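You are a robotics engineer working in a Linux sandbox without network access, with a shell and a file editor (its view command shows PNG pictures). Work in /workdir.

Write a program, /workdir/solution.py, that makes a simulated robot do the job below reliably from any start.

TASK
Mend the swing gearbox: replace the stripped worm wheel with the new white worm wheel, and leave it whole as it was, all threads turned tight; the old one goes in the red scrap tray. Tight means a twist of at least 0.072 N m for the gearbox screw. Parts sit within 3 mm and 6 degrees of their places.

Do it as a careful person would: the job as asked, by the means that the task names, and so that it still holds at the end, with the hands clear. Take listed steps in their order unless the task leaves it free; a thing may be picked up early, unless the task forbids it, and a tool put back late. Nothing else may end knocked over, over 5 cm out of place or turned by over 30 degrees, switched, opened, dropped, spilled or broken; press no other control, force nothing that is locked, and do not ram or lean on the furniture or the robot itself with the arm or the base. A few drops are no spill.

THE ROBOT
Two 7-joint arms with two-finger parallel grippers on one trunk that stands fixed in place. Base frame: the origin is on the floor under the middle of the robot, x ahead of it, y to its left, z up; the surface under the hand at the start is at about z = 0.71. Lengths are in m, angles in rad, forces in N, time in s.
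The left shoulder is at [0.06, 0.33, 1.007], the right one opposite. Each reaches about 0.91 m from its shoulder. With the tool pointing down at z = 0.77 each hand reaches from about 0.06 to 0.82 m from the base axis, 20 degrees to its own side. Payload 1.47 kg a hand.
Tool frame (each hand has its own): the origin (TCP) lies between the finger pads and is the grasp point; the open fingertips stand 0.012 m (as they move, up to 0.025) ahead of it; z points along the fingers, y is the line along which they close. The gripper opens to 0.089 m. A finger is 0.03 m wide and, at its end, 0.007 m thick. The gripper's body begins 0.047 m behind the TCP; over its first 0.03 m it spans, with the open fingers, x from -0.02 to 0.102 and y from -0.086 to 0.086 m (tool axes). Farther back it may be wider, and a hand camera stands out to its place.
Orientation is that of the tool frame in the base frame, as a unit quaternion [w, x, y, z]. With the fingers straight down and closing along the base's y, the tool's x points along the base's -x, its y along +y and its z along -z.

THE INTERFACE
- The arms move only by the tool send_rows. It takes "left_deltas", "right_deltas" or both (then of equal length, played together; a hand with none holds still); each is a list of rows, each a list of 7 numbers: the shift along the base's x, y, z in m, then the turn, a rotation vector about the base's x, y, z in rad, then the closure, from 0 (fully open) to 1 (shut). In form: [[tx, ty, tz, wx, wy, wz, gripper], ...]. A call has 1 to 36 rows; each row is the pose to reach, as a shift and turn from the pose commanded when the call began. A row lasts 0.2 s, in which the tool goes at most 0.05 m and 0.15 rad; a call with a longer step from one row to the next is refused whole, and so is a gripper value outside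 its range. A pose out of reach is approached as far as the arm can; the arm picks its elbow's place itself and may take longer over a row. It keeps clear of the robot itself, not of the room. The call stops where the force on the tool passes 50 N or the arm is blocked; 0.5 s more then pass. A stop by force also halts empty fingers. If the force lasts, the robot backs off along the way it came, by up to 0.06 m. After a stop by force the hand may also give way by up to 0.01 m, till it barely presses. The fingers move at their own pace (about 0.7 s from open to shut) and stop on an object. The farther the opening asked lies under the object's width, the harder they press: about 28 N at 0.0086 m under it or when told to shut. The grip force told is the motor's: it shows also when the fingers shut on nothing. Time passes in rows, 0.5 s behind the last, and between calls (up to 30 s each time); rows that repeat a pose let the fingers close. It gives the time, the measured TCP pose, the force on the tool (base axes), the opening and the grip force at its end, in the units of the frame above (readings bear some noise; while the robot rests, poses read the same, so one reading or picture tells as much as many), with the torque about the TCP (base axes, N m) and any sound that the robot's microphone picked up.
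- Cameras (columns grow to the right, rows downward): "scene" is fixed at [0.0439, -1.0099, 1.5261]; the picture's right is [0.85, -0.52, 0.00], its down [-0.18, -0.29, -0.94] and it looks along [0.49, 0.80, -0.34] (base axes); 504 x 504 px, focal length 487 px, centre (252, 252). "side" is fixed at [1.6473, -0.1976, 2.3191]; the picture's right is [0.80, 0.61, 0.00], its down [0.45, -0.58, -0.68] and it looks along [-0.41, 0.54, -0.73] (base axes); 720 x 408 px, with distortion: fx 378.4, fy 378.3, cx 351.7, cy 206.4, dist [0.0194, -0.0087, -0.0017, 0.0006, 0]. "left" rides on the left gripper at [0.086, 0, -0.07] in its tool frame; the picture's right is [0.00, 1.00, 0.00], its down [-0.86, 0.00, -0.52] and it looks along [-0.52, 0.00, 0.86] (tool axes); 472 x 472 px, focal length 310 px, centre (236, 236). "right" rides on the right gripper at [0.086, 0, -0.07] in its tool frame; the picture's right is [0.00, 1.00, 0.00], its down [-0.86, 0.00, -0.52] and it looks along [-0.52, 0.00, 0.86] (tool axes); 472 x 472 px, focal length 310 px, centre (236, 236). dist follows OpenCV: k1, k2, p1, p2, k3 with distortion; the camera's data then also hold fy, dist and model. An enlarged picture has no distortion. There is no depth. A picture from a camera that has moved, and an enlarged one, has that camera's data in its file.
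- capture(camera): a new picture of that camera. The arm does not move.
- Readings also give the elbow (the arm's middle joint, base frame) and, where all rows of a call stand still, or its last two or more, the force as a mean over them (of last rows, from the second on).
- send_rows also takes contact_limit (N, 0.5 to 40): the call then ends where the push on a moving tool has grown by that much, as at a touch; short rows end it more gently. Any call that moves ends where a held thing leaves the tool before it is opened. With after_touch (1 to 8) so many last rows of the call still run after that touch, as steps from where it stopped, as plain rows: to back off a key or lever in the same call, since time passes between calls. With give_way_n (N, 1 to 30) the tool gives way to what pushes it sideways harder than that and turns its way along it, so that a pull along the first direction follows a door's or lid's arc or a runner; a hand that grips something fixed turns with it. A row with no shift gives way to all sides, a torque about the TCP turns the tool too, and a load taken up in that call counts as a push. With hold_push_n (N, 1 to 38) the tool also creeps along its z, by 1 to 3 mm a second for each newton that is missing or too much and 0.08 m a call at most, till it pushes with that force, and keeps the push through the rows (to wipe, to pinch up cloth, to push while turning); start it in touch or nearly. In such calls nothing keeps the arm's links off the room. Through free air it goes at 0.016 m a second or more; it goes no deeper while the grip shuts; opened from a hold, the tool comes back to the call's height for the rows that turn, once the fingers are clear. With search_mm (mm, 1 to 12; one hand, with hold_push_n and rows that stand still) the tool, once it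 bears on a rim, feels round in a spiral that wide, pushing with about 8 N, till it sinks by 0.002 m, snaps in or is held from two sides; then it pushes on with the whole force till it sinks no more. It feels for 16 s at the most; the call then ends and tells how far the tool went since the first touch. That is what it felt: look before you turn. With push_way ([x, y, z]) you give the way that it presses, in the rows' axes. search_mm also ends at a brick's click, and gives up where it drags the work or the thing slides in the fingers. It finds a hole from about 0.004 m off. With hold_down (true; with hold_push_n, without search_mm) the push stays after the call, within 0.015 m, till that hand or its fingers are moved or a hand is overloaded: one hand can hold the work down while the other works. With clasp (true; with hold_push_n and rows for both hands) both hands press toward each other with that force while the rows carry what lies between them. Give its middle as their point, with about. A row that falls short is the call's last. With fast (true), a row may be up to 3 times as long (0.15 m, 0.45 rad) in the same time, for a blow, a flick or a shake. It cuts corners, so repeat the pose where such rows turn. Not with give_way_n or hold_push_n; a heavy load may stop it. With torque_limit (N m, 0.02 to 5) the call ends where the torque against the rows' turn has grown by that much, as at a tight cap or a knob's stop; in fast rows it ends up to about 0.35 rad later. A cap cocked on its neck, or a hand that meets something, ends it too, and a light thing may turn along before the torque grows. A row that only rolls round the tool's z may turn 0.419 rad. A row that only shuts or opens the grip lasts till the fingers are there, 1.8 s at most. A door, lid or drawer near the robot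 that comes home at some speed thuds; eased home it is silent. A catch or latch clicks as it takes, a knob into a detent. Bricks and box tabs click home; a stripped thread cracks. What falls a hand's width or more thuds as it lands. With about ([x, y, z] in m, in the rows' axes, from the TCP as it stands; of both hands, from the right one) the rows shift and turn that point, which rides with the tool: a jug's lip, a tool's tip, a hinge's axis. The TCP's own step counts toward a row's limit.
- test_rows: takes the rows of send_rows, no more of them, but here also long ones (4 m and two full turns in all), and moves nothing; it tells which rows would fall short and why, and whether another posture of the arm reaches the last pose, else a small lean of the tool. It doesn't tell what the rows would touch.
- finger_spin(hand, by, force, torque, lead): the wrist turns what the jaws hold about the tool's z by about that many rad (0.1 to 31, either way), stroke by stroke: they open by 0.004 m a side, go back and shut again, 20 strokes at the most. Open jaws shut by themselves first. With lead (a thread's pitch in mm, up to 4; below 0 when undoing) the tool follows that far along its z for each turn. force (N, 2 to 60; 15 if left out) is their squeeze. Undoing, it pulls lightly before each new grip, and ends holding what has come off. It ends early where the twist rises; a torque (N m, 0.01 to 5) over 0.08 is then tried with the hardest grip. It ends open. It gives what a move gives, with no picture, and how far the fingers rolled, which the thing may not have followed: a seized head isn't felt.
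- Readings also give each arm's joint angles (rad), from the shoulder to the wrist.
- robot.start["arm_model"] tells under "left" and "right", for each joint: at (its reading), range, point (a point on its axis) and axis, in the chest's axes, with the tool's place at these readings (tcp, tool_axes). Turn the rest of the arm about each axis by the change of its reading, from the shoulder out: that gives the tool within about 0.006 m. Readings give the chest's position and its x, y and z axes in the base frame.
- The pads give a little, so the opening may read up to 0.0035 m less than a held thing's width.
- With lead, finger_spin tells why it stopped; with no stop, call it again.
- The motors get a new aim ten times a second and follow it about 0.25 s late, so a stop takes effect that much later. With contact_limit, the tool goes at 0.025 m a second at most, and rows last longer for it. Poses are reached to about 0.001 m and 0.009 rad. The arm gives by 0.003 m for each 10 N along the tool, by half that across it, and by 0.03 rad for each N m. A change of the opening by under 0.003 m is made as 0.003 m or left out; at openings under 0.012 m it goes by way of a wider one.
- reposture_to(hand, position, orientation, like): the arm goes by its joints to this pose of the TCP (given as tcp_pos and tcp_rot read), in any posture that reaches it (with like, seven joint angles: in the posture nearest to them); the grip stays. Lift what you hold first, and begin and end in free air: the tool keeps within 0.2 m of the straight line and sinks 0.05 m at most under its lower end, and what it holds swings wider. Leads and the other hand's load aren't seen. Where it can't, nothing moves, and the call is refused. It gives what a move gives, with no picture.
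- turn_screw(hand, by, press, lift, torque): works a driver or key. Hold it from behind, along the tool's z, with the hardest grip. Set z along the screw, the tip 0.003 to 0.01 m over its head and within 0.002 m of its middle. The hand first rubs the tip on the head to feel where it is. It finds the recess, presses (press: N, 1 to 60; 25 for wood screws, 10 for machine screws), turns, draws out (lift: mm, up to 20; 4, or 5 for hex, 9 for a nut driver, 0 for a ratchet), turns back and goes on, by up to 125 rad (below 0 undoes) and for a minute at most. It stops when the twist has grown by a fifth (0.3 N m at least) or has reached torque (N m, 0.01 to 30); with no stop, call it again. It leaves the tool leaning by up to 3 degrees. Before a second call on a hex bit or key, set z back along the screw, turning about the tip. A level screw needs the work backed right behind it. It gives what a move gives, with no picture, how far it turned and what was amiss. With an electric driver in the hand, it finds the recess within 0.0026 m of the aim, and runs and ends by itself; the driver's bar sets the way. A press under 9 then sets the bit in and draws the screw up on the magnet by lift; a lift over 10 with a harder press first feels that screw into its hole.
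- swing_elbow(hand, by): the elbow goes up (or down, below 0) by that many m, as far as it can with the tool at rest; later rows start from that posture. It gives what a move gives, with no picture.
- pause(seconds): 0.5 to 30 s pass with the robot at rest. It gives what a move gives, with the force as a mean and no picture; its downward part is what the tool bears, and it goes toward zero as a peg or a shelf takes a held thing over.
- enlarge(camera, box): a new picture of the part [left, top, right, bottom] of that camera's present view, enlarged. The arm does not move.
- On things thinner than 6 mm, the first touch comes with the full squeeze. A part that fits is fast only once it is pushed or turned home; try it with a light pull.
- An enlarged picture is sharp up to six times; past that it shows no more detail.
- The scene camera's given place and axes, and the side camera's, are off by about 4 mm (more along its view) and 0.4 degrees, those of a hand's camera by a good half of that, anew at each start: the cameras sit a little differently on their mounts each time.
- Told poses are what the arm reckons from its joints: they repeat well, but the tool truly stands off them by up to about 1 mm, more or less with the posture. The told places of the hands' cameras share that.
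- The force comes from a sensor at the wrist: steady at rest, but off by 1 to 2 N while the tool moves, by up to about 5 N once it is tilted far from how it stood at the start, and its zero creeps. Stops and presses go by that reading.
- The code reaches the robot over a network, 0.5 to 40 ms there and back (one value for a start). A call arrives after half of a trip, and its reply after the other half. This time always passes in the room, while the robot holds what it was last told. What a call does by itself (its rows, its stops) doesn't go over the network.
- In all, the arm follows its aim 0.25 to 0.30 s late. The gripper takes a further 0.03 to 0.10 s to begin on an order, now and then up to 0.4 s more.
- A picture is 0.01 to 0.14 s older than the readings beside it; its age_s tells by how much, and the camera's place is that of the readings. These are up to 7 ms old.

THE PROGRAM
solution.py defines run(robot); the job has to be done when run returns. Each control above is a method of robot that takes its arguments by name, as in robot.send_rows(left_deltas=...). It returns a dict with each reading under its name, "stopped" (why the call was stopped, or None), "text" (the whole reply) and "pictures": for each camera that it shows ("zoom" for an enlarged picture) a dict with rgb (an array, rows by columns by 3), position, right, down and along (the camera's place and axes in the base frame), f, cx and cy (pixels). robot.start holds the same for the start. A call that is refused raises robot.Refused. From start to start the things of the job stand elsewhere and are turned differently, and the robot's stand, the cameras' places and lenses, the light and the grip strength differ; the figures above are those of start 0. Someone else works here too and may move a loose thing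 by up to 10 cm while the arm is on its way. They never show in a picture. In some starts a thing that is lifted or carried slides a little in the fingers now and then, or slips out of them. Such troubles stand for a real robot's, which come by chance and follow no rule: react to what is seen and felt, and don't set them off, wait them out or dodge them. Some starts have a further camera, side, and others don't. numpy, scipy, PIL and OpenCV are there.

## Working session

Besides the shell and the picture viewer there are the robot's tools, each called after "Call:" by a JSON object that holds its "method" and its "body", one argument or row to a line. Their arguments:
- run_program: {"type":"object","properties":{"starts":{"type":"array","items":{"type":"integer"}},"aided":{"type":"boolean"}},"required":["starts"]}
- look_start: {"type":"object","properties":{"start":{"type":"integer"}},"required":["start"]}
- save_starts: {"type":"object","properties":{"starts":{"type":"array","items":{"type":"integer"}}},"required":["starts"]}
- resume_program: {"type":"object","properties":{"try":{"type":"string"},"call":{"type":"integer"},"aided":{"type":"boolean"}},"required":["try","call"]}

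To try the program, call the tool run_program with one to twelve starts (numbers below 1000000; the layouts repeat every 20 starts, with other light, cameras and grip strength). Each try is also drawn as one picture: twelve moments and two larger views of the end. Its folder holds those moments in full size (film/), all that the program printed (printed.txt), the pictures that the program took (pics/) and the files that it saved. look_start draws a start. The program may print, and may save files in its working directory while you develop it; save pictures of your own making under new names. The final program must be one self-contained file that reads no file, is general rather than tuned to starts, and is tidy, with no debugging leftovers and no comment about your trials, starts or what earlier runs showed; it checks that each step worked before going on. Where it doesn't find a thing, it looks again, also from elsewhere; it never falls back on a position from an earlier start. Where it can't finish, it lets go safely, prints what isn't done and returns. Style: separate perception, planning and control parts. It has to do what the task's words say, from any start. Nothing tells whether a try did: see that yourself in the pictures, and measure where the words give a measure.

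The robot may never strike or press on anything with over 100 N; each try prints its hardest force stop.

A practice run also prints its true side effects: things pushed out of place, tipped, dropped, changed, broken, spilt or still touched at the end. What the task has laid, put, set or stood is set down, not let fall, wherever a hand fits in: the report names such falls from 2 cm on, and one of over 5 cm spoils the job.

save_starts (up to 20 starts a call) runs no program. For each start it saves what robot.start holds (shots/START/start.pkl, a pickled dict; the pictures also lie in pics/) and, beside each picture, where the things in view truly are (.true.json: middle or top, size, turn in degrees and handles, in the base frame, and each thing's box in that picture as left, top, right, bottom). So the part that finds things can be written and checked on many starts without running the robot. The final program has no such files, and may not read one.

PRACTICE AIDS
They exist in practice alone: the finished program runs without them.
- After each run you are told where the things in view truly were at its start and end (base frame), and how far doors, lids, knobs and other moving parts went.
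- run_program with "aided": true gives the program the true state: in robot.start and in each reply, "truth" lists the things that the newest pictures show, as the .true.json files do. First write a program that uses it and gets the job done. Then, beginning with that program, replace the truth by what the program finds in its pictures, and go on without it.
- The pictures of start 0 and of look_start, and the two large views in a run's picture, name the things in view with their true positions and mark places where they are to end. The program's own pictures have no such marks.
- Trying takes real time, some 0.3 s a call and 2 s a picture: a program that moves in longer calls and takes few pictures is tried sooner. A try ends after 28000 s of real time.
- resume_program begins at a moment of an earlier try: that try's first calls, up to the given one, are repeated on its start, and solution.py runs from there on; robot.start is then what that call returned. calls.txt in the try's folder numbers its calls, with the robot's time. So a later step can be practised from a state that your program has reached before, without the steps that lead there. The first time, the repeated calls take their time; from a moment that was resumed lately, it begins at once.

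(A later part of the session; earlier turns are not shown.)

```bash
cd /workdir && sed -n 1,625p src/e_job.py
```

```text
# ---------------------------------------------------------------------------------------------
# Keeping track of the things on the bench
# ---------------------------------------------------------------------------------------------

@dataclass
class Standing:
    """A loose part: its top, the heading to grip it with, and whether its height is made sure of.

    A part that has been handled counts as fallen until it is seen to stand upright.
    """
    top: np.ndarray
    heading: float
    gauged: bool = False
    fallen: bool = True


class Scout:
    """Takes the hands' cameras round the bench and keeps what they have shown.

    A part that is not among the loose ones sits on the spindle. lifts tells for each screw in the
    gearbox how far it stands over its seat; racked names the screws that stand in the rack; a screw
    is among the loose parts only when it has gone astray. cradle is how the screwdriver lies in its
    place on the board, and driver is how it was last seen.
    """

    def __init__(self, left, right):
        self.left, self.right = left, right
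        self.gearbox = self.cradle = self.driver = self.bench = None
        self.lifts = {0: 0.0, 1: 0.0, 2: 0.0}
        self.racked = set()
        self.loose = {}
        self.spots = {}
        self.blocked = []

    def search(self, arm, name, near, recognise):
        """Look around a place from one lookout after the other till recognise(view) finds a thing."""
        for place, heading in lookouts(arm.side, near[:2]):
            arm.travel(place, heading)
            found = recognise(arm.look())
            if found is not None:
                return found
        raise Missing(f"the {name} is not to be seen")

    def search_gearbox(self, near):
        def recognise(view):
            for top, _ in find_part(view, KNOB, at(near, KNOB.seat + KNOB.height), 0.3, count=4):
                close = self.right.look(at(top, HEAD_TOP), 0.075)
                top, score = find_part(close, KNOB, top, 0.008)[0]
                if score > 0.6 and find_pattern(close, SCREW_LAYOUT, self.marks(), top[:2], 0.006).count >= 2:
                    return top[:2]
            return None

        centre = self.search(self.right, "gearbox", near, recognise)
        for side in (1.2, 0.5, -0.5, -1.2):
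            seen = self.sight_gearbox(centre, None, 0.012, azimuth("right", centre) + side)[1]
            if seen.count == 3:
                return seen
        raise Missing("the gearbox's three screws are not to be seen")

    def search_part(self, arm, part, near):
        def recognise(view):
            seen = [find_part(arm.look(top, 0.04), part, top, 0.008)[0]
                    for top, _ in find_part(view, part, near, 0.22, count=3)
                    if all(length(top[:2] - other[:2]) > 0.02 for other in self.others(part))]
            top, score = max(seen, key=lambda sighting: sighting[1], default=(None, 0))
            return top if score > 0.8 else None

        return self.search(arm, part.name, near, recognise)

    def search_fallen(self, arm, part, near):
        """Search the bench for a part that may lie any way, passing over the things that are known."""
        blocks = fixtures(self.gearbox, self.cradle, self.driver)
        rack = laid_out(RACK_LAYOUT, rack_place(self.cradle), self.cradle.direction)
        known = [*self.others(part), *(at(rack[screw], RACK_TOP) for screw in self.racked),
                 *(at(hole, HEAD_TOP) for hole in self.gearbox.holes),
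                 *map(self.driver.point, np.arange(0.01, 0.2, 0.01))]

        def is_new(view, place):
            apart = min(length(view.ground(view.pixel(top), place[2]) - place[:2]) for top in known)
            return apart > 0.01 and is_on_bench(self.cradle, place[:2]) and room_at(place + 0.02 * UP, blocks) > -0.003

        def recognise(view):
            places = [place for place in find_oddments(view, part, near, 0.28, count=30) if is_new(view, place)]
            leads = [self.make_out([arm.look(place, 0.035)], part, place) for place in places[:8]]
            leads = sorted(filter(None, leads), key=lambda lead: -lead.score)[:3]
            return next(filter(None, (self.examine(arm, part, lead.middle) for lead in leads)), None)

        return self.search(arm, part.name, near, recognise)

    def examine(self, arm, part, near):
        """Look from close by how a part lies around a place; None if it is not there.

        Only the right camera is calibrated well enough for its views from two sides to be joined.
        """
        near, views = at(near, TABLE + part.shape.width / 2), []
        for heading in azimuth(arm.side, near) + np.array([-1.0, 1.2] if arm is self.right else [-1.0]):
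            arm.travel(inspection_place(arm.side, near[:2], heading, near[2] + 0.03), heading, gap=0)
            views.append(arm.look(near, 0.04))
        return self.make_out(views, part, near)

    def make_out(self, views, part, near):
        blocks = fixtures(self.gearbox, self.cradle, self.driver)
        lying = find_lying(views, part, near, 0.016, floors_around(near[:2], blocks))
        return lying if lying.score > 0.7 and room_at(lying.middle + 0.01 * UP, blocks) > 0 else None

    def obstacles(self, part):
        """What the hand has to keep clear of while it gets at a part."""
        loose = [Block(standing.top[:2], 0, (PLATE_EDGE if other is COVER else 0.014,) * 2, standing.top[2])
                 for other, standing in self.loose.items() if other is not part]
        return fixtures(self.gearbox, self.cradle, self.driver) + loose

    def others(self, part):
        """The tops of the loose parts but one."""
        return [standing.top for other, standing in self.loose.items() if other is not part]

    def lose(self, part, near):
        """Note that a part lies somewhere around a place."""
        self.loose[part] = Standing(at(near, TABLE + part.height), np.pi)

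    def sight_driver(self, near):
        """Look for the driver from high above a place, to either side of it; None if it is not there."""
        heading, views = azimuth("right", near), []
        for aside in (-0.06, 0.06):
            place = within_reach("right", near[:2] + aside * unit(heading + np.pi / 2), TABLE + 0.29)
            self.right.travel(place, heading)
            views.append(self.right.look())
        return find_driver(views, near)

    def search_driver(self, near):
        def recognise(view):
            leads = find_handles(view, near, 0.3)
            return next(filter(None, (self.sight_driver(lead.point(0.05)) for lead in leads)), None)

        return self.search(self.right, "screwdriver", near, recognise)

    def search_tray(self, near):
        return self.search(self.left, "tray", near, lambda view: find_tray(view, near, 0.3))

    def survey(self):
        """Find what the job needs, calibrate the right camera, and choose where to put parts down."""
        arm = self.right
        self.gearbox = self.search_gearbox(WORK_AREAS["right"])
        heading = square_heading(self.gearbox, azimuth("right", self.gearbox.centre) + np.pi / 2)
        arm.level += arm.feel_top(at(self.gearbox.centre, KNOB.seat + KNOB.height), heading)
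        arm.stay(1)
        arm.sync()
        if not arm.camera.calibrate([self.inspect(heading), self.inspect(heading - np.pi)]):
            raise Unfinished("two views of the gearbox do not agree")

        self.driver = self.cradle = self.search_driver(WORK_AREAS["right"]).cradled()
        on_board = at(board_spot(self.cradle), BOARD_TOP + NEW_WHEEL.height)
        self.loose[NEW_WHEEL] = Standing(self.search_part(arm, NEW_WHEEL, on_board), np.pi, fallen=False)

        front = np.array([self.cradle.butt[0] - 0.1, self.gearbox.centre[1]])
        place = within_reach("right", front - [0.04, 0], LOOKOUT)
        arm.travel(place, nearest_heading("right", place, np.pi), gap=0)
        grid = Grid(front, 0.3, 0.003)
        self.bench = grid, clutter(arm.look(), grid)

        self.inspect()
        for part in (OLD_WHEEL, COVER, COLLAR, KNOB, NEW_WHEEL):
            self.choose_spot(part)

    def choose_spot(self, part):
        """Choose where on the bench a part is put down; the left hand has to reach the stripped wheel."""
        def room(thing):
            return 0.055 if thing is COVER else 0.02

        taken = [(spot, room(other)) for other, spot in self.spots.items() if other is not part]
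        taken += [(spot, 0.04) for spot in (*self.blocked, turning_place(self.cradle))]
        sides = ("left", "right") if part is OLD_WHEEL else ("right",)
        self.spots[part] = free_spot(*self.bench, self.gearbox, self.cradle, taken, room(part), sides)

    def marks(self):
        """What there is to see at each of the gearbox's three screw holes, and at what height."""
        hole = (THREADED_HOLE, HOUSING_TOP) if COVER in self.loose else (COVERED_HOLE, PLATE_TOP)
        return [(SCREW.rims, HEAD_TOP + self.lifts[screw]) if screw in self.lifts else hole for screw in range(3)]

    def sight(self, layout, marks, near, within, axis, heading):
        """Look straight down on a place for a pattern; returns view and pattern."""
        arm = self.right
        arm.travel(inspection_place("right", near[:2], heading, near[2]), heading)
        view = arm.look(near, within + 0.05)
        return view, find_pattern(view, layout, marks, near[:2], within, axis)

    def sight_gearbox(self, near, axis, within, heading):
        return self.sight(SCREW_LAYOUT, self.marks(), at(near, PLATE_TOP), within, axis, heading)

    def inspect(self, heading=None):
        """Take the gearbox's place anew, looking round for it if it is gone; returns view and pattern."""
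        known = self.gearbox
        heading = work_heading(known) if heading is None else heading
        view, seen = self.sight_gearbox(known.centre, known.axis, 0.012, heading)
        for guess in surroundings(known.centre, 0.08) if seen.count < 2 else ():
            seen = self.sight_gearbox(guess, known.axis, 0.05, heading)[1]
            if seen.count == 3:
                view, seen = self.sight_gearbox(seen.centre, seen.axis, 0.012, heading)
                break
        if seen.count < 2:
            raise Unfinished("the gearbox is not to be seen")
        self.gearbox = seen
        return view, seen

    def inspect_rack(self):
        """The screw rack as it is now, and the heading to work at it with."""
        marks = [(SCREW.rims, BOARD_TOP + SCREW.height) if screw in self.racked else (PLAIN_HOLE, RACK_TOP)
                 for screw in range(3)]
        near, axis = at(rack_place(self.cradle), RACK_TOP), self.cradle.direction
        for aside, within in ((0, 0.014), (1, 0.014), (-1, 0.014), (0, 0.06)):
            heading = nearest_heading("right", near, axis + aside)
            seen = self.sight(RACK_LAYOUT, marks, near, within, axis, heading)[1]
            if seen.count == 3 or aside and seen.count == 2:
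                return seen, heading
        raise Missing("the screw rack is not to be seen")

    def inspect_cover(self):
        """The loose cover's pose, by its three screw holes."""
        plate = self.loose[COVER].top + (PLATE - COVER.height) * UP
        for aside in (0, 1.2, -1.2):
            heading = nearest_heading("right", plate, self.loose[COVER].heading + aside)
            seen = self.sight(SCREW_LAYOUT, [(PLAIN_HOLE, plate[2])] * 3, plate, 0.005, None, heading)[1]
            if seen.count == 3:
                return seen
        raise Missing("the cover's screw holes are not to be seen")

    def hover(self, arm, part, top, aside=0.0):
        """Look at a part from above its top or from beside that; returns view, top and score."""
        heading = nearest_heading(arm.side, top, self.loose[part].heading)
        across = unit(heading + np.pi / 2)
        place = at(top[:2] - aside * across * np.sign(across @ unit(azimuth(arm.side, top))), top[2] + HOVER)
        arm.travel(place, heading, CRUISE if length(top[:2] - arm.aim[:2]) > 0.07 else 0, part.open_gap)
        view = arm.look(top, 0.035)
        return (view, *find_part(view, part, top, 0.018)[0])

    def locate(self, arm, part):
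        """Take the place of a loose part anew, and leave the hand hovering over it."""
        known = self.loose[part]
        for _ in range(5):
            view, top, score = self.hover(arm, part, known.top)
            if score > 0.8 and known.gauged and length(top - known.top) < 0.009:
                known.top = top
                return known
            if score > 0.8:
                side_view, side_top, score = self.hover(arm, part, top, aside=0.06)
                top = crossing([(view, top), (side_view, side_top)])
            known.gauged = score > 0.8 and -0.005 < top[2] - part.height - TABLE < 0.03
            known.top = top if known.gauged else self.search_part(arm, part, known.top)
        raise Missing(f"the {part.name} is not to be seen from close by")

    def locate_fallen(self, arm, part):
        """How a part lies; it is searched for if it is not where it was."""
        known = self.loose[part]
        lying = self.examine(arm, part, known.top) or self.search_fallen(arm, part, known.top)
        known.top = lying.middle + (part.height - part.shape.extent(0)) * UP
        return lying

    def locate_driver(self):
        """How the driver lies; it is searched for if it is not where it was."""
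        self.driver = self.sight_driver(self.driver.point(0.05)) or self.search_driver(self.cradle.butt)
        return self.driver


# ---------------------------------------------------------------------------------------------
# Handling the parts
# ---------------------------------------------------------------------------------------------

SNAP_WAY = 0.0015
ROUNDS = 7


class Gleaner:
    """Picks up a part that has fallen, whichever way it lies, and turns it over bit by bit.

    middle is where the middle of the part last seized is in the tool's axes.
    """

    def __init__(self, scout):
        self.scout, self.right = scout, scout.right
        self.carried = self.middle = None
        self.misses = 0

    def next_pinch(self, arm, part, lying):
        """The best grip on a part, or the next best for each time that the fingers have missed."""
        choices = pinches(arm.side, part, lying, self.scout.obstacles(part))
        self.misses += 1
        return choices[(self.misses - 1) % len(choices)]

    def seize(self, arm, part, lying):
        """Grip a fallen part and lift it; returns the grip."""
        pinch = self.next_pinch(arm, part, lying)
        arm.travel(pinch.place + 0.02 * UP, pinch.heading, gap=pinch.gap)
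        if arm.touch(pinch.place, 2, slow=0.02):
            arm.move(arm.aim + 0.001 * UP, steady=True)
        if arm.place[2] < pinch.place[2] + 0.004:
            arm.grip(0)
        if not arm.holds(pinch.width, play=0.0025 if pinch.righting else 0.7 * pinch.width):
            arm.grip(pinch.gap)
            raise Missing(f"the fingers do not get at the fallen {part.name}")
< truncated 47 characters >, 0
        self.middle = (lying.middle - arm.place) @ arm.axes * [1, 0, 1]
        arm.rise(arm.aim[2] + 0.03, step=0.01)
        return pinch

    def lean_heading(self, point, angle):
        """A heading at which the right hand, coming from its rest, can lean over a point with the seized part."""
        arm, blocks = self.right, self.scout.obstacles(self.carried[1])
        arm.rest()
        for heading in leaning_headings(point, self.middle, angle, arm.opening, blocks):
            if arm.can_follow([arm.pose(*leaning(point + rise * UP, self.middle, heading, share * angle))
                               for rise, share in ((0.16, 0), (0.04, 0), (0.04, 1), (0, 1), (0.06, 1))]):
                return heading
        raise Unfinished("there is no room to turn a fallen part over")

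    def lean_over(self, point, heading, angle):
        """Bring the seized part's middle to a point, with the fingers raised by an angle."""
        arm = self.carried[0]
        arm.travel(leaning(point + 0.02 * UP, self.middle, heading, 0)[0], heading)
        arm.move(*leaning(point + 0.02 * UP, self.middle, heading, angle))
        arm.move(arm.aim - 0.02 * UP, dwell=2)
        arm.unloaded = arm.force

    def withdraw(self):
        """Open the fingers, draw them back along themselves, and bring the hand to its rest."""
        arm = self.carried[0]
        self.carried = None
        arm.grip(arm.opening + 0.009)
        arm.move(arm.aim - 0.035 * arm.axes[:, 2], step=0.01)
        arm.rise(arm.aim[2] + 0.05)
        arm.rest()

    def lay(self, xy, heading, angle=0.0):
        """Lower the seized part till it is borne, and let go of it."""
        arm, part = self.carried
        self.lean_over(at(xy, TABLE + 0.04), nearest_heading(arm.side, xy, heading), angle)
        if not arm.touch(arm.aim - 0.042 * UP, 2, slow=np.inf):
            raise Unfinished(f"the {part.name} is not borne where it was to lie")
        self.scout.lose(part, xy)
        self.withdraw()

    def turn_over(self, lying, pinch):
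        """Lay the seized part down nearer to upright, or else so that the next grip can turn it."""
        xy, angle = turning_place(self.scout.cradle), min(lying.tilt, MOST_LEAN) * pinch.righting
        self.lay(xy, self.lean_heading(at(xy, TABLE + 0.01), angle) + pinch.twist, angle)

    def stand_up(self, part):
        """Get a fallen part to stand upright in the open."""
        scout = self.scout
        for _ in range(ROUNDS):
            lying = scout.locate_fallen(self.right, part)
            if lying.tilt == 0 and is_in_the_open(lying.middle[:2], scout.gearbox, scout.cradle):
                standing = scout.loose[part]
                standing.heading, standing.fallen = self.next_pinch(self.right, part, lying).heading, False
                return
            self.turn_over(lying, self.seize(self.right, part, lying))
        raise Unfinished(f"the {part.name} does not stand up")

    def park(self):
        """Lay the seized part, if there is one, on the bench."""
        if self.carried:
            (arm, part), scout = self.carried, self.scout
            if arm.laden:
                arm.rest()
                self.lay(scout.spots[OLD_WHEEL if part is SCREW else part], work_heading(scout.gearbox))
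            else:
                scout.lose(part, arm.place)
                self.carried = None


class Fitter:
    """Takes parts off the spindle, stands them on the bench, and puts them on the spindle.

    fits tells for each part the hand's heading, from the gearbox's axis, with which it goes on.
    """

    def __init__(self, scout, gleaner):
        self.scout, self.left, self.right, self.gleaner = scout, scout.left, scout.right, gleaner
        self.fits = {}
        self.carried = None

    def grasp(self, arm, part, top, heading):
        """From above a part, go down around it and grip it."""
        grasp = top + (FINGERTIP - part.depth) * UP
        arm.move(top + (FINGERTIP + 0.012) * UP, heading, np.zeros(3), part.open_gap)
        if arm.touch(grasp, 4) and arm.place[2] > grasp[2] + 0.003:
            raise Unfinished(f"the fingers met something beside the {part.name}")
        arm.grip(0)
        if not arm.holds(part.width):
            arm.grip(part.open_gap)
            raise Missing(f"the fingers did not find the {part.name}")
        arm.hang = arm.place[2] - top[2] + part.height

    def grasp_on_spindle(self, part, heading):
        arm, gearbox = self.right, self.scout.gearbox
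        top = at(gearbox.centre, part.seat + part.height)
        arm.travel(at(top, SPINDLE_TOP + FINGERTIP + 0.035), heading, gap=part.open_gap)
        self.grasp(arm, part, top, heading)
        self.fits[part] = arm.measured()[1] - gearbox.axis

    def check_hold(self, part):
        """Make sure that a part is in the right hand and has not slid in it."""
        arm = self.right
        top = arm.place + (FINGERTIP - part.depth) * arm.axes[:, 2]
        seen, score = find_part(arm.look(top, 0.025), part, top, 0.008, by_colour=False)[0]
        if not arm.holds(part.width):
            raise Slipped(f"the {part.name} is not in the hand")
        if score > 0.7 and length(seen - top) > 0.0025:
            raise Unfinished(f"the {part.name} has slid in the fingers")

    def pull_knob(self):
        """Pull the knob loose with the right hand while the left one holds the gearbox down."""
        left, right = self.left, self.right
        for hold in hold_downs(self.scout.gearbox):
            route = [left.pose(hold.backed_off(*distances), hold.heading, hold.lean, 0)
                     for distances in ((0.1, 0.17), (0.03, 0.03), (0, 0.01))]
            halfway = left.pose((left.aim + route[0][0]) / 2, (left.heading + hold.heading) / 2, hold.lean / 2, 0)
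            if left.can_follow([halfway, *route, left.pose(hold.backed_off(0, -0.008), hold.heading, hold.lean)]):
                break
        else:
            raise Unfinished("the left hand cannot get to the gearbox to hold it down")
        self.grasp_on_spindle(KNOB, nearest_heading("right", hold.press, hold.side + np.pi))
        try:
            left.follow(route)
            if not left.touch(hold.backed_off(0, -0.01), 5):
                raise Unfinished("the left hand does not bear on the gearbox")
            left.stay(7, hold_push_n=24, push_way=[0, 0, -1], hold_down=True)
            seated = right.aim
            if not right.draw_up(0.005, 36, 0.002):
                right.move(seated)
                raise Unfinished("the knob does not come off")
        except Unfinished:
            right.grip(KNOB.open_gap)
            raise
        finally:
            left.follow(route[::-1])
            left.rest()

    def lift_off(self, part):
        """Draw the part in the right hand up off the spindle; one that is held back is left on it."""
        arm, start = self.right, self.right.aim
        if arm.touch(start + 0.012 * UP, 15) or arm.pull > 2.5:
            arm.move(start, step=0.002)
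            arm.grip(part.open_gap)
            raise Unfinished(f"the {part.name} does not come off")
        arm.rise(part.clear, step=0.012)
        if not arm.holds(part.width):
            raise Slipped(f"the {part.name} has slipped from the hand")
        self.scout.lose(part, arm.aim)
        self.carried = arm, part

    def take_off(self, part):
        self.scout.inspect()
        if part is KNOB:
            self.pull_knob()
        else:
            self.grasp_on_spindle(part, work_heading(self.scout.gearbox))
        self.lift_off(part)

    def pick_up(self, arm, part):
        if self.scout.loose[part].fallen and part.shape:
            self.gleaner.stand_up(part)
        self.scout.loose[part].fallen = True
        standing = self.scout.locate(arm, part)
        if part is COVER:
            cover = self.scout.inspect_cover()
            standing.heading = cover_heading(self.scout.gearbox, cover)
            self.fits[part] = standing.heading - cover.axis
            self.scout.locate(arm, part)
        self.grasp(arm, part, standing.top, nearest_heading(arm.side, standing.top, standing.heading))
        if part in self.fits:
            self.fits[part] += wrap(arm.measured()[1] - standing.heading)
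        self.carried, self.gleaner.misses = (arm, part), 0
        arm.rise(arm.aim[2] + 0.025, step=0.01)

    def fetch(self, arm, part):
        """Get a part into the hand; if it is not where it was thought, it is next sought elsewhere."""
        scout = self.scout
        if self.carried == (arm, part):
            return
        if part in scout.loose:
            self.pick_up(arm, part)
            return
        try:
            self.take_off(part)
        except Missing:
            scout.lose(part, scout.gearbox.centre)
            raise

    def set_down(self, xy, floor):
        """Stand the carried part on the bench or in the tray, and see that it stands there."""
        arm, part = self.carried
        z = floor + part.hang
        arm.travel(at(xy, z + 0.045), nearest_heading(arm.side, xy, arm.heading), part.clear)
        if arm.touch(at(xy, z - 0.005), 3) and arm.place[2] > z + 0.012:
            self.scout.blocked.append(xy)
            self.scout.choose_spot(part)
            raise Unfinished(f"something is in the way of the {part.name}")
        standing = self.scout.loose[part] = Standing(at(xy, floor + part.height), arm.measured()[1])
        arm.grip(part.open_gap)
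        self.carried = None
        arm.rise(standing.top[2] + HOVER)
        top, score = find_part(arm.look(standing.top, 0.035), part, standing.top, 0.014)[0]
        if score < 0.8:
            raise Unfinished(f"the {part.name} does not stand where it was put")
        standing.top, standing.gauged, standing.fallen = top, True, False

    def park(self):
        """Stand the carried part on its spot of the bench; one that slipped over the spindle is sought there."""
        if not self.carried:
            return
        (arm, part), scout = self.carried, self.scout
        if arm.holds(part.width):
            self.set_down(scout.spots[part], TABLE)
            return
        self.carried = None
        if length(arm.place[:2] - scout.gearbox.centre) < 0.005:
            del scout.loose[part]
        else:
            scout.lose(part, arm.place)

    def square_cover(self):
        """Turn the cover, held just over the housing, till its edge is in line with the screw holes."""
        arm = self.right
        facing = square_heading(self.scout.gearbox, arm.heading)
        for _ in range(3):
            foot = arm.place - COVER.hang * UP
            seen = find_edge(arm.look(foot + at(PLATE_EDGE * unit(facing), 0), 0.03), foot, PLATE_EDGE, facing)
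            if seen is None or abs(facing - seen) < 0.004:
                return
            arm.move(heading=arm.heading + facing - seen, dwell=2, steady=True)

    def put_on(self, part):
        """Bring the carried part to its seat on the spindle; the hand still holds it afterwards."""
        arm, scout = self.right, self.scout
        gearbox = scout.inspect()[1]
        heading = arm.heading
        if part in self.fits:
            heading = nearest_heading("right", gearbox.centre, gearbox.axis + self.fits[part])
        arm.move(at(gearbox.centre, part.clear), heading)
        self.check_hold(part)
        arm.move(at(gearbox.centre, SPINDLE_TOP + 0.004 + part.hang), dwell=1)
        del scout.loose[part]
        self.carried = None
        seat = part.seat + arm.hang
        if part is COVER and arm.feel_down(seat + 0.008, 4, 0.002, borne=False):
            self.square_cover()
            arm.bear(at(-unit(gearbox.axis), 0), 1.5)
        if not arm.feel_down(seat + SNAP_WAY * (part is KNOB), 4, 0.0012 if part is COVER else 0.0025):
            self.lift_off(part)
            raise Unfinished(f"the {part.name} does not go down to its seat")

    def release(self, part):
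        self.right.grip(part.open_gap)
        self.right.rise(CRUISE)

    def remove(self, part):
        self.fetch(self.right, part)
        self.park()

    def mount(self, part):
        self.fetch(self.right, part)
        self.put_on(part)
        self.release(part)

    def mount_cover(self):
        """Put the cover on; see that its holes lie over the threaded ones, and feel that it lies flat."""
        self.mount(COVER)
        housing = self.scout.gearbox
        heading = work_heading(housing)
        seen = self.scout.sight_gearbox(housing.centre, housing.axis, 0.005, heading)[1]
        corners = laid_out(MOTOR_CORNERS, housing.centre, housing.axis)
        corner = at(min(corners, key=partial(stretch, "right")), PLATE_TOP)
        if (seen.count < 2 or abs(wrap(seen.axis - housing.axis)) > 0.025
                or self.right.feel_top(corner, nearest_heading("right", corner, housing.axis + np.pi / 2)) > 0.001):
            self.grasp_on_spindle(COVER, heading)
            self.lift_off(COVER)
            raise Unfinished("the cover does not sit true on the housing")

    def mount_knob(self):
        """Set the knob on the spindle, press on it till it snaps home, and try it with a light pull."""
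        arm = self.right
        if KNOB in self.scout.loose:
            self.mount(KNOB)
        gearbox = self.scout.inspect()[1]
        arm.feel_top(at(gearbox.centre, KNOB.seat + KNOB.height), work_heading(gearbox))
        arm.press(40, "snap")
        self.grasp_on_spindle(KNOB, arm.heading)
        seated = arm.aim
        fast = not arm.draw_up(0.003, 3, 0.0007)
        arm.move(seated, steady=True)
        self.release(KNOB)
        if not fast:
            raise Unfinished("the knob does not snap home")

    def scrap(self, part):
        """Bring a part to the tray; the right hand puts it within the reach of the left one."""
        scout, left = self.scout, self.left
        if part not in scout.loose or stretch("left", scout.loose[part].top) > 0.675:
            self.remove(part)
        self.right.rest()
        tray = scout.search_tray(WORK_AREAS["left"])
        if scout.loose[part].fallen:
            lying = scout.locate_fallen(left, part)
            if length(lying.middle[:2] - tray) > 0.05:
                self.gleaner.seize(left, part, lying)
                self.gleaner.lay(tray, np.pi)
                scout.locate_fallen(left, part)
        else:
            scout.loose[part].heading = np.pi
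            self.fetch(left, part)
            left.rise(part.clear)
            self.set_down(scout.search_tray(tray), TRAY_FLOOR)
        if length(scout.search_tray(tray) - scout.loose[part].top[:2]) > 0.05:
            raise Unfinished(f"the {part.name} is not in the tray")
        left.rest()


# ---------------------------------------------------------------------------------------------
# Working the screws
# ---------------------------------------------------------------------------------------------

PRESS = 17
TIGHT_TWIST = 0.18
```

```bash
cd /workdir && cat src/d_control.py && cat src/c_plan.py
```

```text
# ---------------------------------------------------------------------------------------------
# Control
# ---------------------------------------------------------------------------------------------

class Arm:
    """One arm with its gripper and camera.

    The pose that it is meant to have is a place (aim), a heading, a lean and the fingers' gap.
    Rows count from the pose that the robot holds as commanded; origin is the reckoning of that.
    level is how much too high the robot tells the hand's places, and hang is how far the foot of
    what the hand holds lies under the grasp point.
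    """

    def __init__(self, robot, side):
        self.robot, self.side = robot, side
        self.camera = Camera(robot.start["pictures"][side])
        self.model = robot.start["arm_model"][side]
        self.level = self.hang = self.heading = 0.0
        self.read(robot.start)
        self.gap = min(self.opening + 0.0005, FULL_GAP)
        self.unloaded = self.force
        self.sync()

    def read(self, reply):
        self.reply = reply
        w, x, y, z = reply[self.side + "_tcp_rot"]
        self.place = reply[self.side + "_tcp_pos"] - self.level * UP
        self.axes = Rotation.from_quat([x, y, z, w]).as_matrix()
        self.force = np.array(reply.get(self.side + "_mean force", reply[self.side + "_ft_force"]))
        self.twist = reply[self.side + "_torque"][2]
        self.opening = reply[self.side + "_opening"]
        self.joints = np.array(reply[self.side + "_joint angles"])
        self.roll = self.joints[6]

    def measured(self):
        """The place, heading and lean as read; the wrist's roll tells which way round it stands."""
        pivot = np.cross(-UP, self.axes[:, 2])
        lean = pivot / max(length(pivot), 1e-9) * np.arctan2(length(pivot), -self.axes[2, 2])
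        near = self.heading
        if length(lean) < 0.3:
            near = azimuth(self.side, self.place) + (self.roll if self.side == "left" else -self.roll)
        return self.place, near + wrap(bearing((turn(-lean) @ self.axes)[:, 0]) - near), lean

    def sync(self):
        self.aim, self.heading, self.lean = self.origin = self.measured()

    def pose(self, place=None, heading=None, lean=None, gap=None):
        """A pose that is like the present one wherever nothing else is given."""
        return (self.aim if place is None else np.array(place, float),
                self.heading if heading is None else heading,
                self.lean if lean is None else np.array(lean, float),
                self.gap if gap is None else gap)

    def interpolate(self, route, step):
        """Cut a route into poses that lie one row apart."""
        last, poses = self.origin, []
        for place, heading, lean, gap in route:
            shift, roll, tilt = length(place - last[0]), abs(heading - last[1]), length(lean - last[2])
            only_rolls = shift < 0.003 and tilt < 0.01 and length(lean) < 0.01
            count = int(np.ceil(max(1, shift / step, (tilt + roll) / (0.41 if only_rolls else 0.14))))
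            for k in range(1, count + 1):
                poses.append((*(a + (b - a) * k / count for a, b in zip(last, (place, heading, lean))), gap))
            last = (place, heading, lean)
        return poses

    def rows(self, poses):
        """Poses as the robot takes them, with each turn continuing the one before."""
        start, spin, rows = tool_axes(*self.origin[1:]), np.zeros(3), []
        for place, heading, lean, gap in poses:
            short = Rotation.from_matrix(tool_axes(heading, lean) @ start.T).as_rotvec()
            long = short * (1 - 2 * np.pi / max(length(short), 1e-9))
            spin = short if length(short - spin) < length(long - spin) else long
            closure = np.clip(1 - gap / FULL_GAP, 0, 1)
            rows.append([float(value) for value in (*(place - self.origin[0]), *spin, closure)])
        return {self.side + "_deltas": rows}

    def can_follow(self, route):
        return "short" not in self.robot.test_rows(**self.rows(route))["text"]

    def follow(self, route, step=0.04, steady=False, **options):
        """Go along a route; returns why the robot stopped early, if it did.

        Unless steady is set, the hand's readings in free air correct the reckoning.
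        """
        poses = self.interpolate(route, step)
        for first in range(0, len(poses), 36):
            batch = poses[first:first + 36]
            self.read(self.robot.send_rows(**self.rows(batch), **options))
            self.aim, self.heading, self.lean, self.gap = batch[-1]
            stopped = self.reply["stopped"]
            if stopped:
                self.sync()
                if "left the tool" in stopped:
                    raise Slipped(f"what the {self.side} hand held has slipped from it")
                if not options:
                    raise Unfinished(f"the {self.side} arm {stopped}")
                return stopped
            if "out of reach" in self.reply["text"]:
                self.sync()
                if length(self.aim - batch[-1][0]) > 0.004:
                    raise OutOfReach(f"the {self.side} arm does not reach {batch[-1][0].round(3)}")
            else:
                loaded = steady or length(self.force) > 3.5
                trust = 0 if loaded else 0.3 if length(self.place - self.aim) < 0.002 else 1
                self.origin = tuple(a + trust * (b - a) for a, b in zip(batch[-1], self.measured()))
        return None

    def move(self, place=None, heading=None, lean=None, gap=None, dwell=0, step=0.04, **options):
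        return self.follow([self.pose(place, heading, lean, gap)] * (1 + dwell), step, **options)

    def rise(self, z, step=0.04):
        self.move(at(self.aim, max(z, self.aim[2])), step=step)

    def stay(self, count, **options):
        """Send rows that stand still."""
        self.read(self.robot.send_rows(**self.rows([(*self.origin, self.gap)] * count), **options))
        if self.reply["stopped"] or options:
            self.sync()

    def grip(self, gap):
        self.gap = gap
        self.stay(3)

    def touch(self, goal, force, slow=0.011):
        """Go straight toward a goal, the last stretch slowly, till the hand is pushed back.

        Tells whether it was.
        """
        start, heading, lean, _ = self.pose()
        distance = max(length(goal - start), 1e-6)
        way = (goal - start) / distance
        route = [self.pose(goal - short * way) for short in np.arange(0, min(slow, distance), 0.0015)[::-1]]
        stopped = self.follow(route, contact_limit=force)
        if stopped and "on the row's line" in stopped:
            self.origin = (start + way * ((self.place - start) @ way), heading, lean)
            self.aim, self.heading, self.lean = self.origin
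        return bool(stopped)

    def feel_down(self, z, force, play, borne=True, rings=2):
        """Lower what the hand holds to a height at which it is borne, or which it only passes.

        Where it catches more than play above, the hand tries a little to one side after the other.
        Tells whether it got there.
        """
        caught, places = np.inf, []
        while True:
            self.touch(at(self.aim, z - 0.004 * borne), force, slow=np.inf)
            if self.place[2] < z + play:
                return self.place[2] > z - 0.003
            if self.place[2] < caught - 0.0015:
                caught, places = self.place[2], surroundings(self.aim[:2], 0.00095, rings)[1:]
            if not places:
                return False
            free = self.aim[2] + 0.0015
            self.follow([self.pose(at(self.aim, free)), *[self.pose(at(places.pop(0), free))] * 2], steady=True)

    def bear(self, way, force):
        """Shift in small steps till the hand bears on something with a force."""
        for _ in range(5):
            if (self.unloaded - self.force) @ way < force:
                self.move(self.aim + 0.0004 * way, steady=True)

    def feel_top(self, top, heading):
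        """Bring the shut fingers down on a thing's top; returns how much higher it is felt."""
        self.travel(top + (FINGERTIP + 0.012) * UP, heading, gap=0)
        if not self.touch(top + (FINGERTIP - 0.008) * UP, 2, slow=0.016):
            raise Missing("the fingers did not meet what they felt for")
        return self.place[2] - FINGERTIP - top[2]

    def press(self, force, sound):
        """Press down step by step, giving way sideways, till a sound comes or the push is that hard."""
        for _ in range(45):
            if sound in self.reply["text"] or -self.pull > force:
                break
            self.move(self.aim + at(0.0001 * self.force, -0.001), steady=True)
        self.move(self.place + 0.004 * UP, step=0.004, steady=True)

    def draw_up(self, distance, force, step):
        """Pull upward step by step; tells whether the hand rose that far before it took that force."""
        start = self.place[2]
        for _ in range(30):
            if self.place[2] > start + distance or self.pull > force:
                break
            self.move(self.aim + step * UP, steady=True)
        return self.place[2] > start + distance

    @property
    def pull(self):
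        """How hard the hand is drawn down, as against its last stop in free air."""
        return self.unloaded[2] - self.force[2]

    def travel(self, place, heading, height=CRUISE, gap=None):
        """Go up to a height, across, and down to a pose with the fingers pointing down.

        The hand goes gently if it is laden, and feels its way where it comes down among the things.
        """
        upright, step = np.zeros(3), 0.02 if self.laden else 0.04
        start, over = at(self.aim, max(height, self.aim[2])), at(place, max(height, place[2]))
        low = at(place, np.clip(LOW, place[2], over[2]))
        route = [self.pose(start, lean=upright)]
        meanwhile = 0.14 * length(over - start) / step
        partway = heading - np.clip(heading - self.heading, -meanwhile, meanwhile)
        if abs(partway - self.heading) > 0.3:
            route.append(self.pose(start, partway, upright, gap))
        route += [self.pose(over, heading, upright, gap), self.pose(low, heading, upright, gap)]
        self.follow(route, step)
        if low[2] > place[2] and self.move(place, contact_limit=8):
            raise Unfinished(f"something is in the way of the {self.side} hand")
        self.unloaded = self.force

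    def rest(self):
        """Go out of the way and take up the plain posture, by stages if the wrist or the elbow is far from it."""
        place = RESTS[self.side]
        heading = azimuth(self.side, place)
        plain = np.array([-heading if self.side == "left" else heading, 0, 0, 2, 0, 1.3, 0])
        with suppress(OutOfReach):
            self.rise(CRUISE)
            if abs(self.joints[2]) > 0.7:
                self.arrange(self.robot.swing_elbow, by=0.2)
            if self.joints[5] < 0:
                self.unwind(plain)
            self.move(place, np.clip(self.heading, heading - 1.5, heading + 1.5), np.zeros(3))
        if abs(self.joints[0] - plain[0]) > 1.4:
            self.reposture(place, tool_axes(heading), (self.joints + plain) / 2)
        if not self.reposture(place, tool_axes(heading), plain):
            self.unwind(plain)
            self.reposture(place, tool_axes(heading), plain)
        if length(self.place - place) > 0.03:
            raise OutOfReach(f"the {self.side} arm does not get out of the way")

    def unwind(self, posture):
        """Go toward a posture in short hops of the joints, with the tool high over the bench."""
        hops = int(np.abs(posture - self.joints).max() / 0.18) + 1
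        for like in np.linspace(self.joints, posture, hops + 1)[1:]:
            place, axes = tool_pose(self.model, like)
            self.reposture(at(place, max(place[2], RESTS[self.side][2])), axes, like)

    def reposture(self, place, axes, like):
        x, y, z, w = Rotation.from_matrix(axes).as_quat()
        return self.arrange(self.robot.reposture_to, position=place.tolist(), orientation=[w, x, y, z],
                            like=like.tolist())

    def arrange(self, control, **options):
        """Change the arm's posture with one of the robot's controls; tells whether the robot found a way."""
        try:
            self.read(control(hand=self.side, **options))
        except self.robot.Refused:
            return False
        self.sync()
        return True

    @property
    def laden(self):
        return self.gap == 0 and self.opening > 0.003

    def holds(self, width, play=0.0025):
        return self.laden and abs(self.opening - width) < play

    def turn_screw(self, **options):
        self.read(self.robot.turn_screw(hand=self.side, **options))
        self.sync()
        return self.reply["stopped"] or ""

    def look(self, point=None, radius=None):
        """A view from the hand's camera, enlarged around a point if one is given."""
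        if point is None:
            picture = self.robot.capture(camera=self.side)["pictures"][self.side]
        else:
            box = self.camera.box_around((point - self.place) @ self.axes, radius)
            picture = self.robot.enlarge(camera=self.side, box=box)["pictures"]["zoom"]
        return self.camera.view({**picture, "position": picture["position"] - self.level * UP})

# ---------------------------------------------------------------------------------------------
# Planning
# ---------------------------------------------------------------------------------------------

ROLL_RANGE = 2.45
HALF_STROKE = 2.25
STROKE_RISE = PITCH * HALF_STROKE / np.pi
MOST_LEAN = np.radians(70)
HOVER = 0.08
CRUISE = TABLE + 0.2
LOW = CRUISE - 0.03
TIP_CRUISE = SPINDLE_TOP + 0.012
LOOKOUT = TABLE + 0.32
RESTS = {"left": np.array([0.33, 0.45, 1.0]), "right": np.array([0.33, -0.42, 1.0])}
WORK_AREAS = {"left": np.array([0.55, 0.15]), "right": np.array([0.52, -0.17])}


def azimuth(side, xy):
    return bearing(np.asarray(xy)[:2] - SHOULDERS[side])


def stretch(side, xy):
    return np.linalg.norm(np.asarray(xy)[..., :2] - SHOULDERS[side], axis=-1)


def reach(z):
    """How far from its shoulder a hand that points down gets at a height."""
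    return np.sqrt(0.715 ** 2 - (z - 0.746) ** 2)


def tool_pose(model, joints):
    """The tool's place and axes at some joint angles, by the arm's model."""
    place, axes = np.array(model["tcp"]), np.transpose(model["tool_axes"])
    for k in reversed(range(7)):
        pivot, swing = np.array(model["point"][k]), turn((joints[k] - model["at"][k]) * np.array(model["axis"][k]))
        place, axes = pivot + swing @ (place - pivot), swing @ axes
    return place + CHEST * UP, axes


def nearest_heading(side, xy, wish):
    """The heading nearest to a wish that the wrist can take at a place."""
    return azimuth(side, xy) + np.clip(wrap(wish - azimuth(side, xy)), -ROLL_RANGE, ROLL_RANGE)


def within_reach(side, xy, z):
    """The place nearest to xy that the hand can take at a height."""
    distance = np.clip(stretch(side, xy), 0.28, reach(z) - 0.005)
    return at(SHOULDERS[side] + distance * unit(azimuth(side, xy)), z)


def lookouts(side, near):
    """High poses from which to search around a place, the most promising first."""
    ahead = azimuth(side, near)
    for shift, wish in (([0, 0], np.pi), ([0, 0], ahead + 1.3), ([0, 0], ahead - 1.3),
                        ([0, 0.15], np.pi), ([0, -0.15], np.pi), ([-0.12, 0], ahead)):
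        place = within_reach(side, near + shift + 0.04 * unit(wish), LOOKOUT)
        yield place, nearest_heading(side, place, wish)


def surroundings(xy, distance, rings=1):
    """A place, and then rings of places around it that lie about a distance apart."""
    return [xy] + [xy + ring * distance * unit(k * np.pi / 3 / ring)
                   for ring in range(1, rings + 1) for k in range(6 * ring)]


def square_heading(gearbox, wish):
    """The heading nearest to a wish that is square to the cover's edges."""
    return wish + wrap(4 * (gearbox.axis - wish)) / 4


def work_heading(gearbox):
    """A square heading with the camera on the side away from the shoulder."""
    return square_heading(gearbox, azimuth("right", gearbox.centre) + 0.75)


def screw_heading(gearbox, screw):
    """A heading at which both fingers pass by the cover's boss on their way to a screw."""
    ahead = azimuth("right", gearbox.holes[screw])
    return ahead + wrap(2 * (bearing(gearbox.holes[screw] - gearbox.centre) - ahead)) / 2


def cover_heading(gearbox, cover):
    """A heading square to the loose cover's edges that suits the wrist there and on the gearbox."""
    fits = work_heading(gearbox) - gearbox.axis + np.array([0, -1, 1, 2]) * np.pi / 2
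    return next(cover.axis + fit for fit in fits
                if all(abs(wrap(pose.axis + fit - azimuth("right", pose.centre))) < ROLL_RANGE - 0.1
                       for pose in (gearbox, cover)))


def inspection_place(side, centre, heading, z):
    """Where the hand stands for its camera to look almost straight down on a place at a height."""
    return within_reach(side, centre - 0.048 * unit(heading), max(z + 0.138, LOW))


def board_axes(driver):
    """The directions along the driver as it lies on its board, and across to the board's back."""
    aside = unit(driver.direction + np.pi / 2)
    return np.array([unit(driver.direction), aside * np.sign(aside[0])])


def motor_distance(gearbox, places):
    """How far places lie from the line that runs from the spindle to the motor's far end."""
    offset = places - gearbox.centre
    along = np.clip(offset @ unit(gearbox.axis), 0, 0.11)
    return np.linalg.norm(offset - along[..., None] * unit(gearbox.axis), axis=-1)


def board_distance(driver, places):
    offset = (places - driver.butt) @ board_axes(driver).T - [0.105, 0.048]
    return np.linalg.norm((np.abs(offset) - [0.115, 0.08]).clip(0), axis=-1)


def is_on_bench(cradle, xy):
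    along, across = board_axes(cradle) @ (xy - cradle.butt)
    return along < 0.3 and across > -0.31


def free_spot(grid, clutter_map, gearbox, driver, taken, room, sides):
    """A bare spot of the bench in front of the work, near the gearbox and in reach of the sides.

    taken lists (place, room) for the spots that are in use.
    """
    size = 2 * int((room + 0.025) / grid.step) + 1
    cost = grid.distances(gearbox.centre) + 2 * cv2.blur(np.float32(clutter_map), (size, size))
    ahead = grid.places[..., 0] - driver.butt[0]
    allowed = (ahead > -0.22) & (ahead < 0.04) & (grid.places[..., 0] > 0.22)
    allowed &= (motor_distance(gearbox, grid.places) > 0.135) & (board_distance(driver, grid.places) > room + 0.015)
    allowed &= motor_distance(gearbox, grid.places + 0.1 * unit(work_heading(gearbox))) > 0.07
    for side in sides:
        forward, distance = grid.places[..., 0] - SHOULDERS[side][0], stretch(side, grid.places)
        allowed &= (distance > 0.3) & (distance < 0.66) & (forward > 0.45 * distance)
    for place, other_room in taken:
        allowed &= grid.distances(place) > room + other_room + 0.035
    if not allowed.any():
        raise Unfinished("there is no room on the bench to put a part down")
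    return grid.places[allowed][np.argmin(cost[allowed])]


@dataclass
class Block:
    """Something that stands on the bench, taken for an upright box."""
    centre: np.ndarray
    axis: float
    half: tuple
    top: float
    flat: bool = False

    def distance(self, points):
        """How far points lie outside the box; below 0 inside it."""
        offset = (points[..., :2] - self.centre) @ np.array([unit(self.axis), unit(self.axis + np.pi / 2)]).T
        return np.maximum(np.max(np.abs(offset) - self.half, axis=-1), points[..., 2] - self.top)


def blocks_at(rows, origin, axis):
    return [Block(laid_out(np.array(row[:2]), origin, axis), axis, row[2:4], *row[4:]) for row in rows]


def fixtures(gearbox, cradle, driver=None):
    """The motor, the board, the easel behind them and, if it is given, the screwdriver, as blocks."""
    return (blocks_at(MOTOR_BLOCKS, gearbox.centre, gearbox.axis)
            + blocks_at(BOARD_BLOCKS + EASEL_BLOCKS, cradle.butt, cradle.direction)
            + (blocks_at(DRIVER_BLOCKS, driver.butt, driver.direction) if driver else []))


def floors_around(xy, blocks):
    """The heights on which a thing can lie at a place or close to it."""
    return {max([TABLE] + [block.top for block in blocks if block.flat and block.distance(at(place, TABLE)) < 0])
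            for place in surroundings(xy, 0.016)}


def room_at(points, blocks):
    """How widely points keep clear of blocks."""
    return min(np.min(block.distance(points)) for block in blocks)


def hand_room(place, heading, lean, gap, blocks):
    """How widely the hand in a pose keeps clear of blocks."""
    boxes = np.vstack([FINGER_BOXES + [[0, -gap / 2, 0], [0, gap / 2, 0]], BODY_BOXES])
    shares = np.indices((9, 9, 9)).reshape(3, -1).T / 8
    points = boxes[:, :1] + shares * (boxes[:, 1:] - boxes[:, :1])
    return room_at(place + points @ tool_axes(heading, lean).T, blocks)


def is_in_the_open(xy, gearbox, cradle):
    """Whether the hand can move about low over a place."""
    return motor_distance(gearbox, xy) > 0.125 and xy[0] < cradle.butt[0] + 0.08


@dataclass
class Pinch:
    """A grip from above on a fallen part; twist is the heading's angle from where the part's top points.

    In a righting grip the part's foot end juts from the fingers' edge, and leaning the hand stands it up.
    """
    place: np.ndarray
    heading: float
    width: float
    gap: float
    twist: float
    righting: bool


def pinches(side, part, lying, blocks):
    """The best grip on a fallen part for each of some headings; first those that keep clear of blocks."""
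    def crowding(pinch):
        return max(0, 0.002 - hand_room(pinch.place + 0.002 * UP, pinch.heading, np.zeros(3), pinch.gap, blocks))

    shape, found = part.shape, []
    jut = (FINGER_WIDTH - shape.thickness) / 2 - 0.0025
    z = lying.middle[2] + FINGERTIP - min(0.006, shape.extent(lying.tilt) - 0.0005)
    for aside in np.radians([0, 180, 90, -90, 30, -30, 150, -150, 60, -60, 120, -120]):
        heading = nearest_heading(side, lying.middle, lying.direction + aside)
        across = unit(heading + np.pi / 2)
        angle = np.arccos(lying.axes[:2, 2] @ across)
        before, beyond = shape.extent(angle), shape.extent(np.pi - angle)
        middle, width = lying.middle[:2] + (beyond - before) / 2 * across, before + beyond
        gap, twist = width + part.slack / 2 + 0.005, aside if 0 < lying.tilt < 3 else 0
        choices = [Pinch(at(middle + shift * unit(heading), z), heading, width, gap, twist, twist == 0 and shift == jut)
                   for shift in (jut * np.cos(twist), 0, 0.006, -0.006, 0.012, -0.012)]
        if abs(wrap(heading - lying.direction - aside)) < 0.15:
            found.append(min(choices, key=crowding))
    return sorted(found, key=lambda pinch: (crowding(pinch), not pinch.righting))


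def leaning(point, held, heading, angle):
    """The pose that brings a held point (tool axes) to a place, with the fingers raised toward the heading."""
    lean = lean_towards(heading + np.pi, angle)
    return point - tool_axes(heading, lean) @ held, heading, lean


def leaning_headings(point, held, angle, gap, blocks):
    """The headings at which the right hand has room to lean over a point by an angle, the handiest first."""
    return [heading for heading in azimuth("right", point) + np.array([1.3, 1.0, 1.6, 0.7, 0.3, 0, -0.5, -1.0])
            if all(hand_room(*leaning(point + rise * UP, held, heading, lean), gap, blocks) > 0.002
                   for rise, lean in ((0, angle), (0.03, angle / 2), (0.03, 0)))]


@dataclass
class HoldDown:
    """A way for the left hand to press on the cover from one side, with its fingers shut."""
    side: float
    heading: float
    lean: np.ndarray
    press: np.ndarray

    def backed_off(self, outward, upward):
        return self.press + at(outward * unit(self.side), upward)


def hold_downs(gearbox):
    """Ways to hold the gearbox down that pass by the motor's body, the handiest first."""
    for offset in np.radians([35, 50, 25, 70, 90, -55, -70, 110, -90]):
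        side = gearbox.axis % (2 * np.pi) + offset
        lean = lean_towards(side, np.radians(60))
        for roll in (np.pi / 2, -np.pi / 2):
            heading = nearest_heading("left", gearbox.centre, side + roll)
            fingertip = at(gearbox.centre + 0.028 * unit(side), PLATE_TOP + 0.006)
            if abs(wrap(heading - side - roll)) < 0.2:
                yield HoldDown(side, heading, lean, fingertip - FINGERTIP * tool_axes(heading, lean)[:, 2])


def driver_pose(tip_goal, tip, heading):
    """The place and the lean that bring the driver's tip (tool axes) to a goal, upright if in reach."""
    short = stretch("right", tip_goal) - (reach(tip_goal[2] + tip[2]) - 0.003)
    lean = lean_towards(azimuth("right", tip_goal) + np.pi, max(0, short) / 0.43)
    return tip_goal - tool_axes(heading, lean) @ tip, lean


def handle_pose(driver, along=0.022, reverse=False):
    """The place, heading and lean at which the right hand grips the lying driver by its handle."""
    lean = lean_towards(driver.direction, driver.slope)
    place = driver.point(along) + turn(lean) @ (0.013 * UP)
    return place, nearest_heading("right", place, driver.direction + np.pi * reverse), lean


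def handle_grips(driver, cradle, blocks):
    """The grips (along, reverse) with which to bring the lying driver to its cradle, the roomiest first."""
    def crowding(lying, grip):
        place, heading, lean = handle_pose(lying, *grip)
        return max(0, -hand_room(place + 0.007 * UP, heading, lean, HANDLE_GAP, blocks))

    grips = [(along, reverse) for along in (0.022, 0.088) for reverse in (False, True)
             if abs(wrap(handle_pose(driver, along, reverse)[1] - driver.direction - np.pi * reverse)) < 0.01]
    return sorted(grips, key=lambda grip: crowding(driver, grip) + crowding(cradle, grip))


def board_spot(driver):
    """A bare place on the board, behind the driver's cradle."""
    return driver.butt + [0.1, 0.035] @ board_axes(driver)


def rack_place(driver):
    """Where on the board the middle of the screw rack is to be expected."""
    return driver.butt + [0.152, 0.093] @ board_axes(driver)


def turning_place(driver):
    """A place of the bench in front of the board, beside which the right wrist can hang over the edge."""
    return driver.butt + [0.17, -0.11] @ board_axes(driver)


def handover_place(driver):
    """Where the driver's neck is while it passes from hand to hand: well within the bench's edges."""
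    return at([min(driver.butt[0] - 0.02, 0.52), driver.butt[1] + 0.08], TABLE + 0.29)


def crosswise_pose(neck):
    """The place and the lean at which the right hand holds the driver upright by its side."""
    lean = np.array([np.pi / 2 - DRIVER_SLOPE, 0, 0])
    return neck + 0.068 * UP + turn(lean) @ (0.0125 * UP), lean
```

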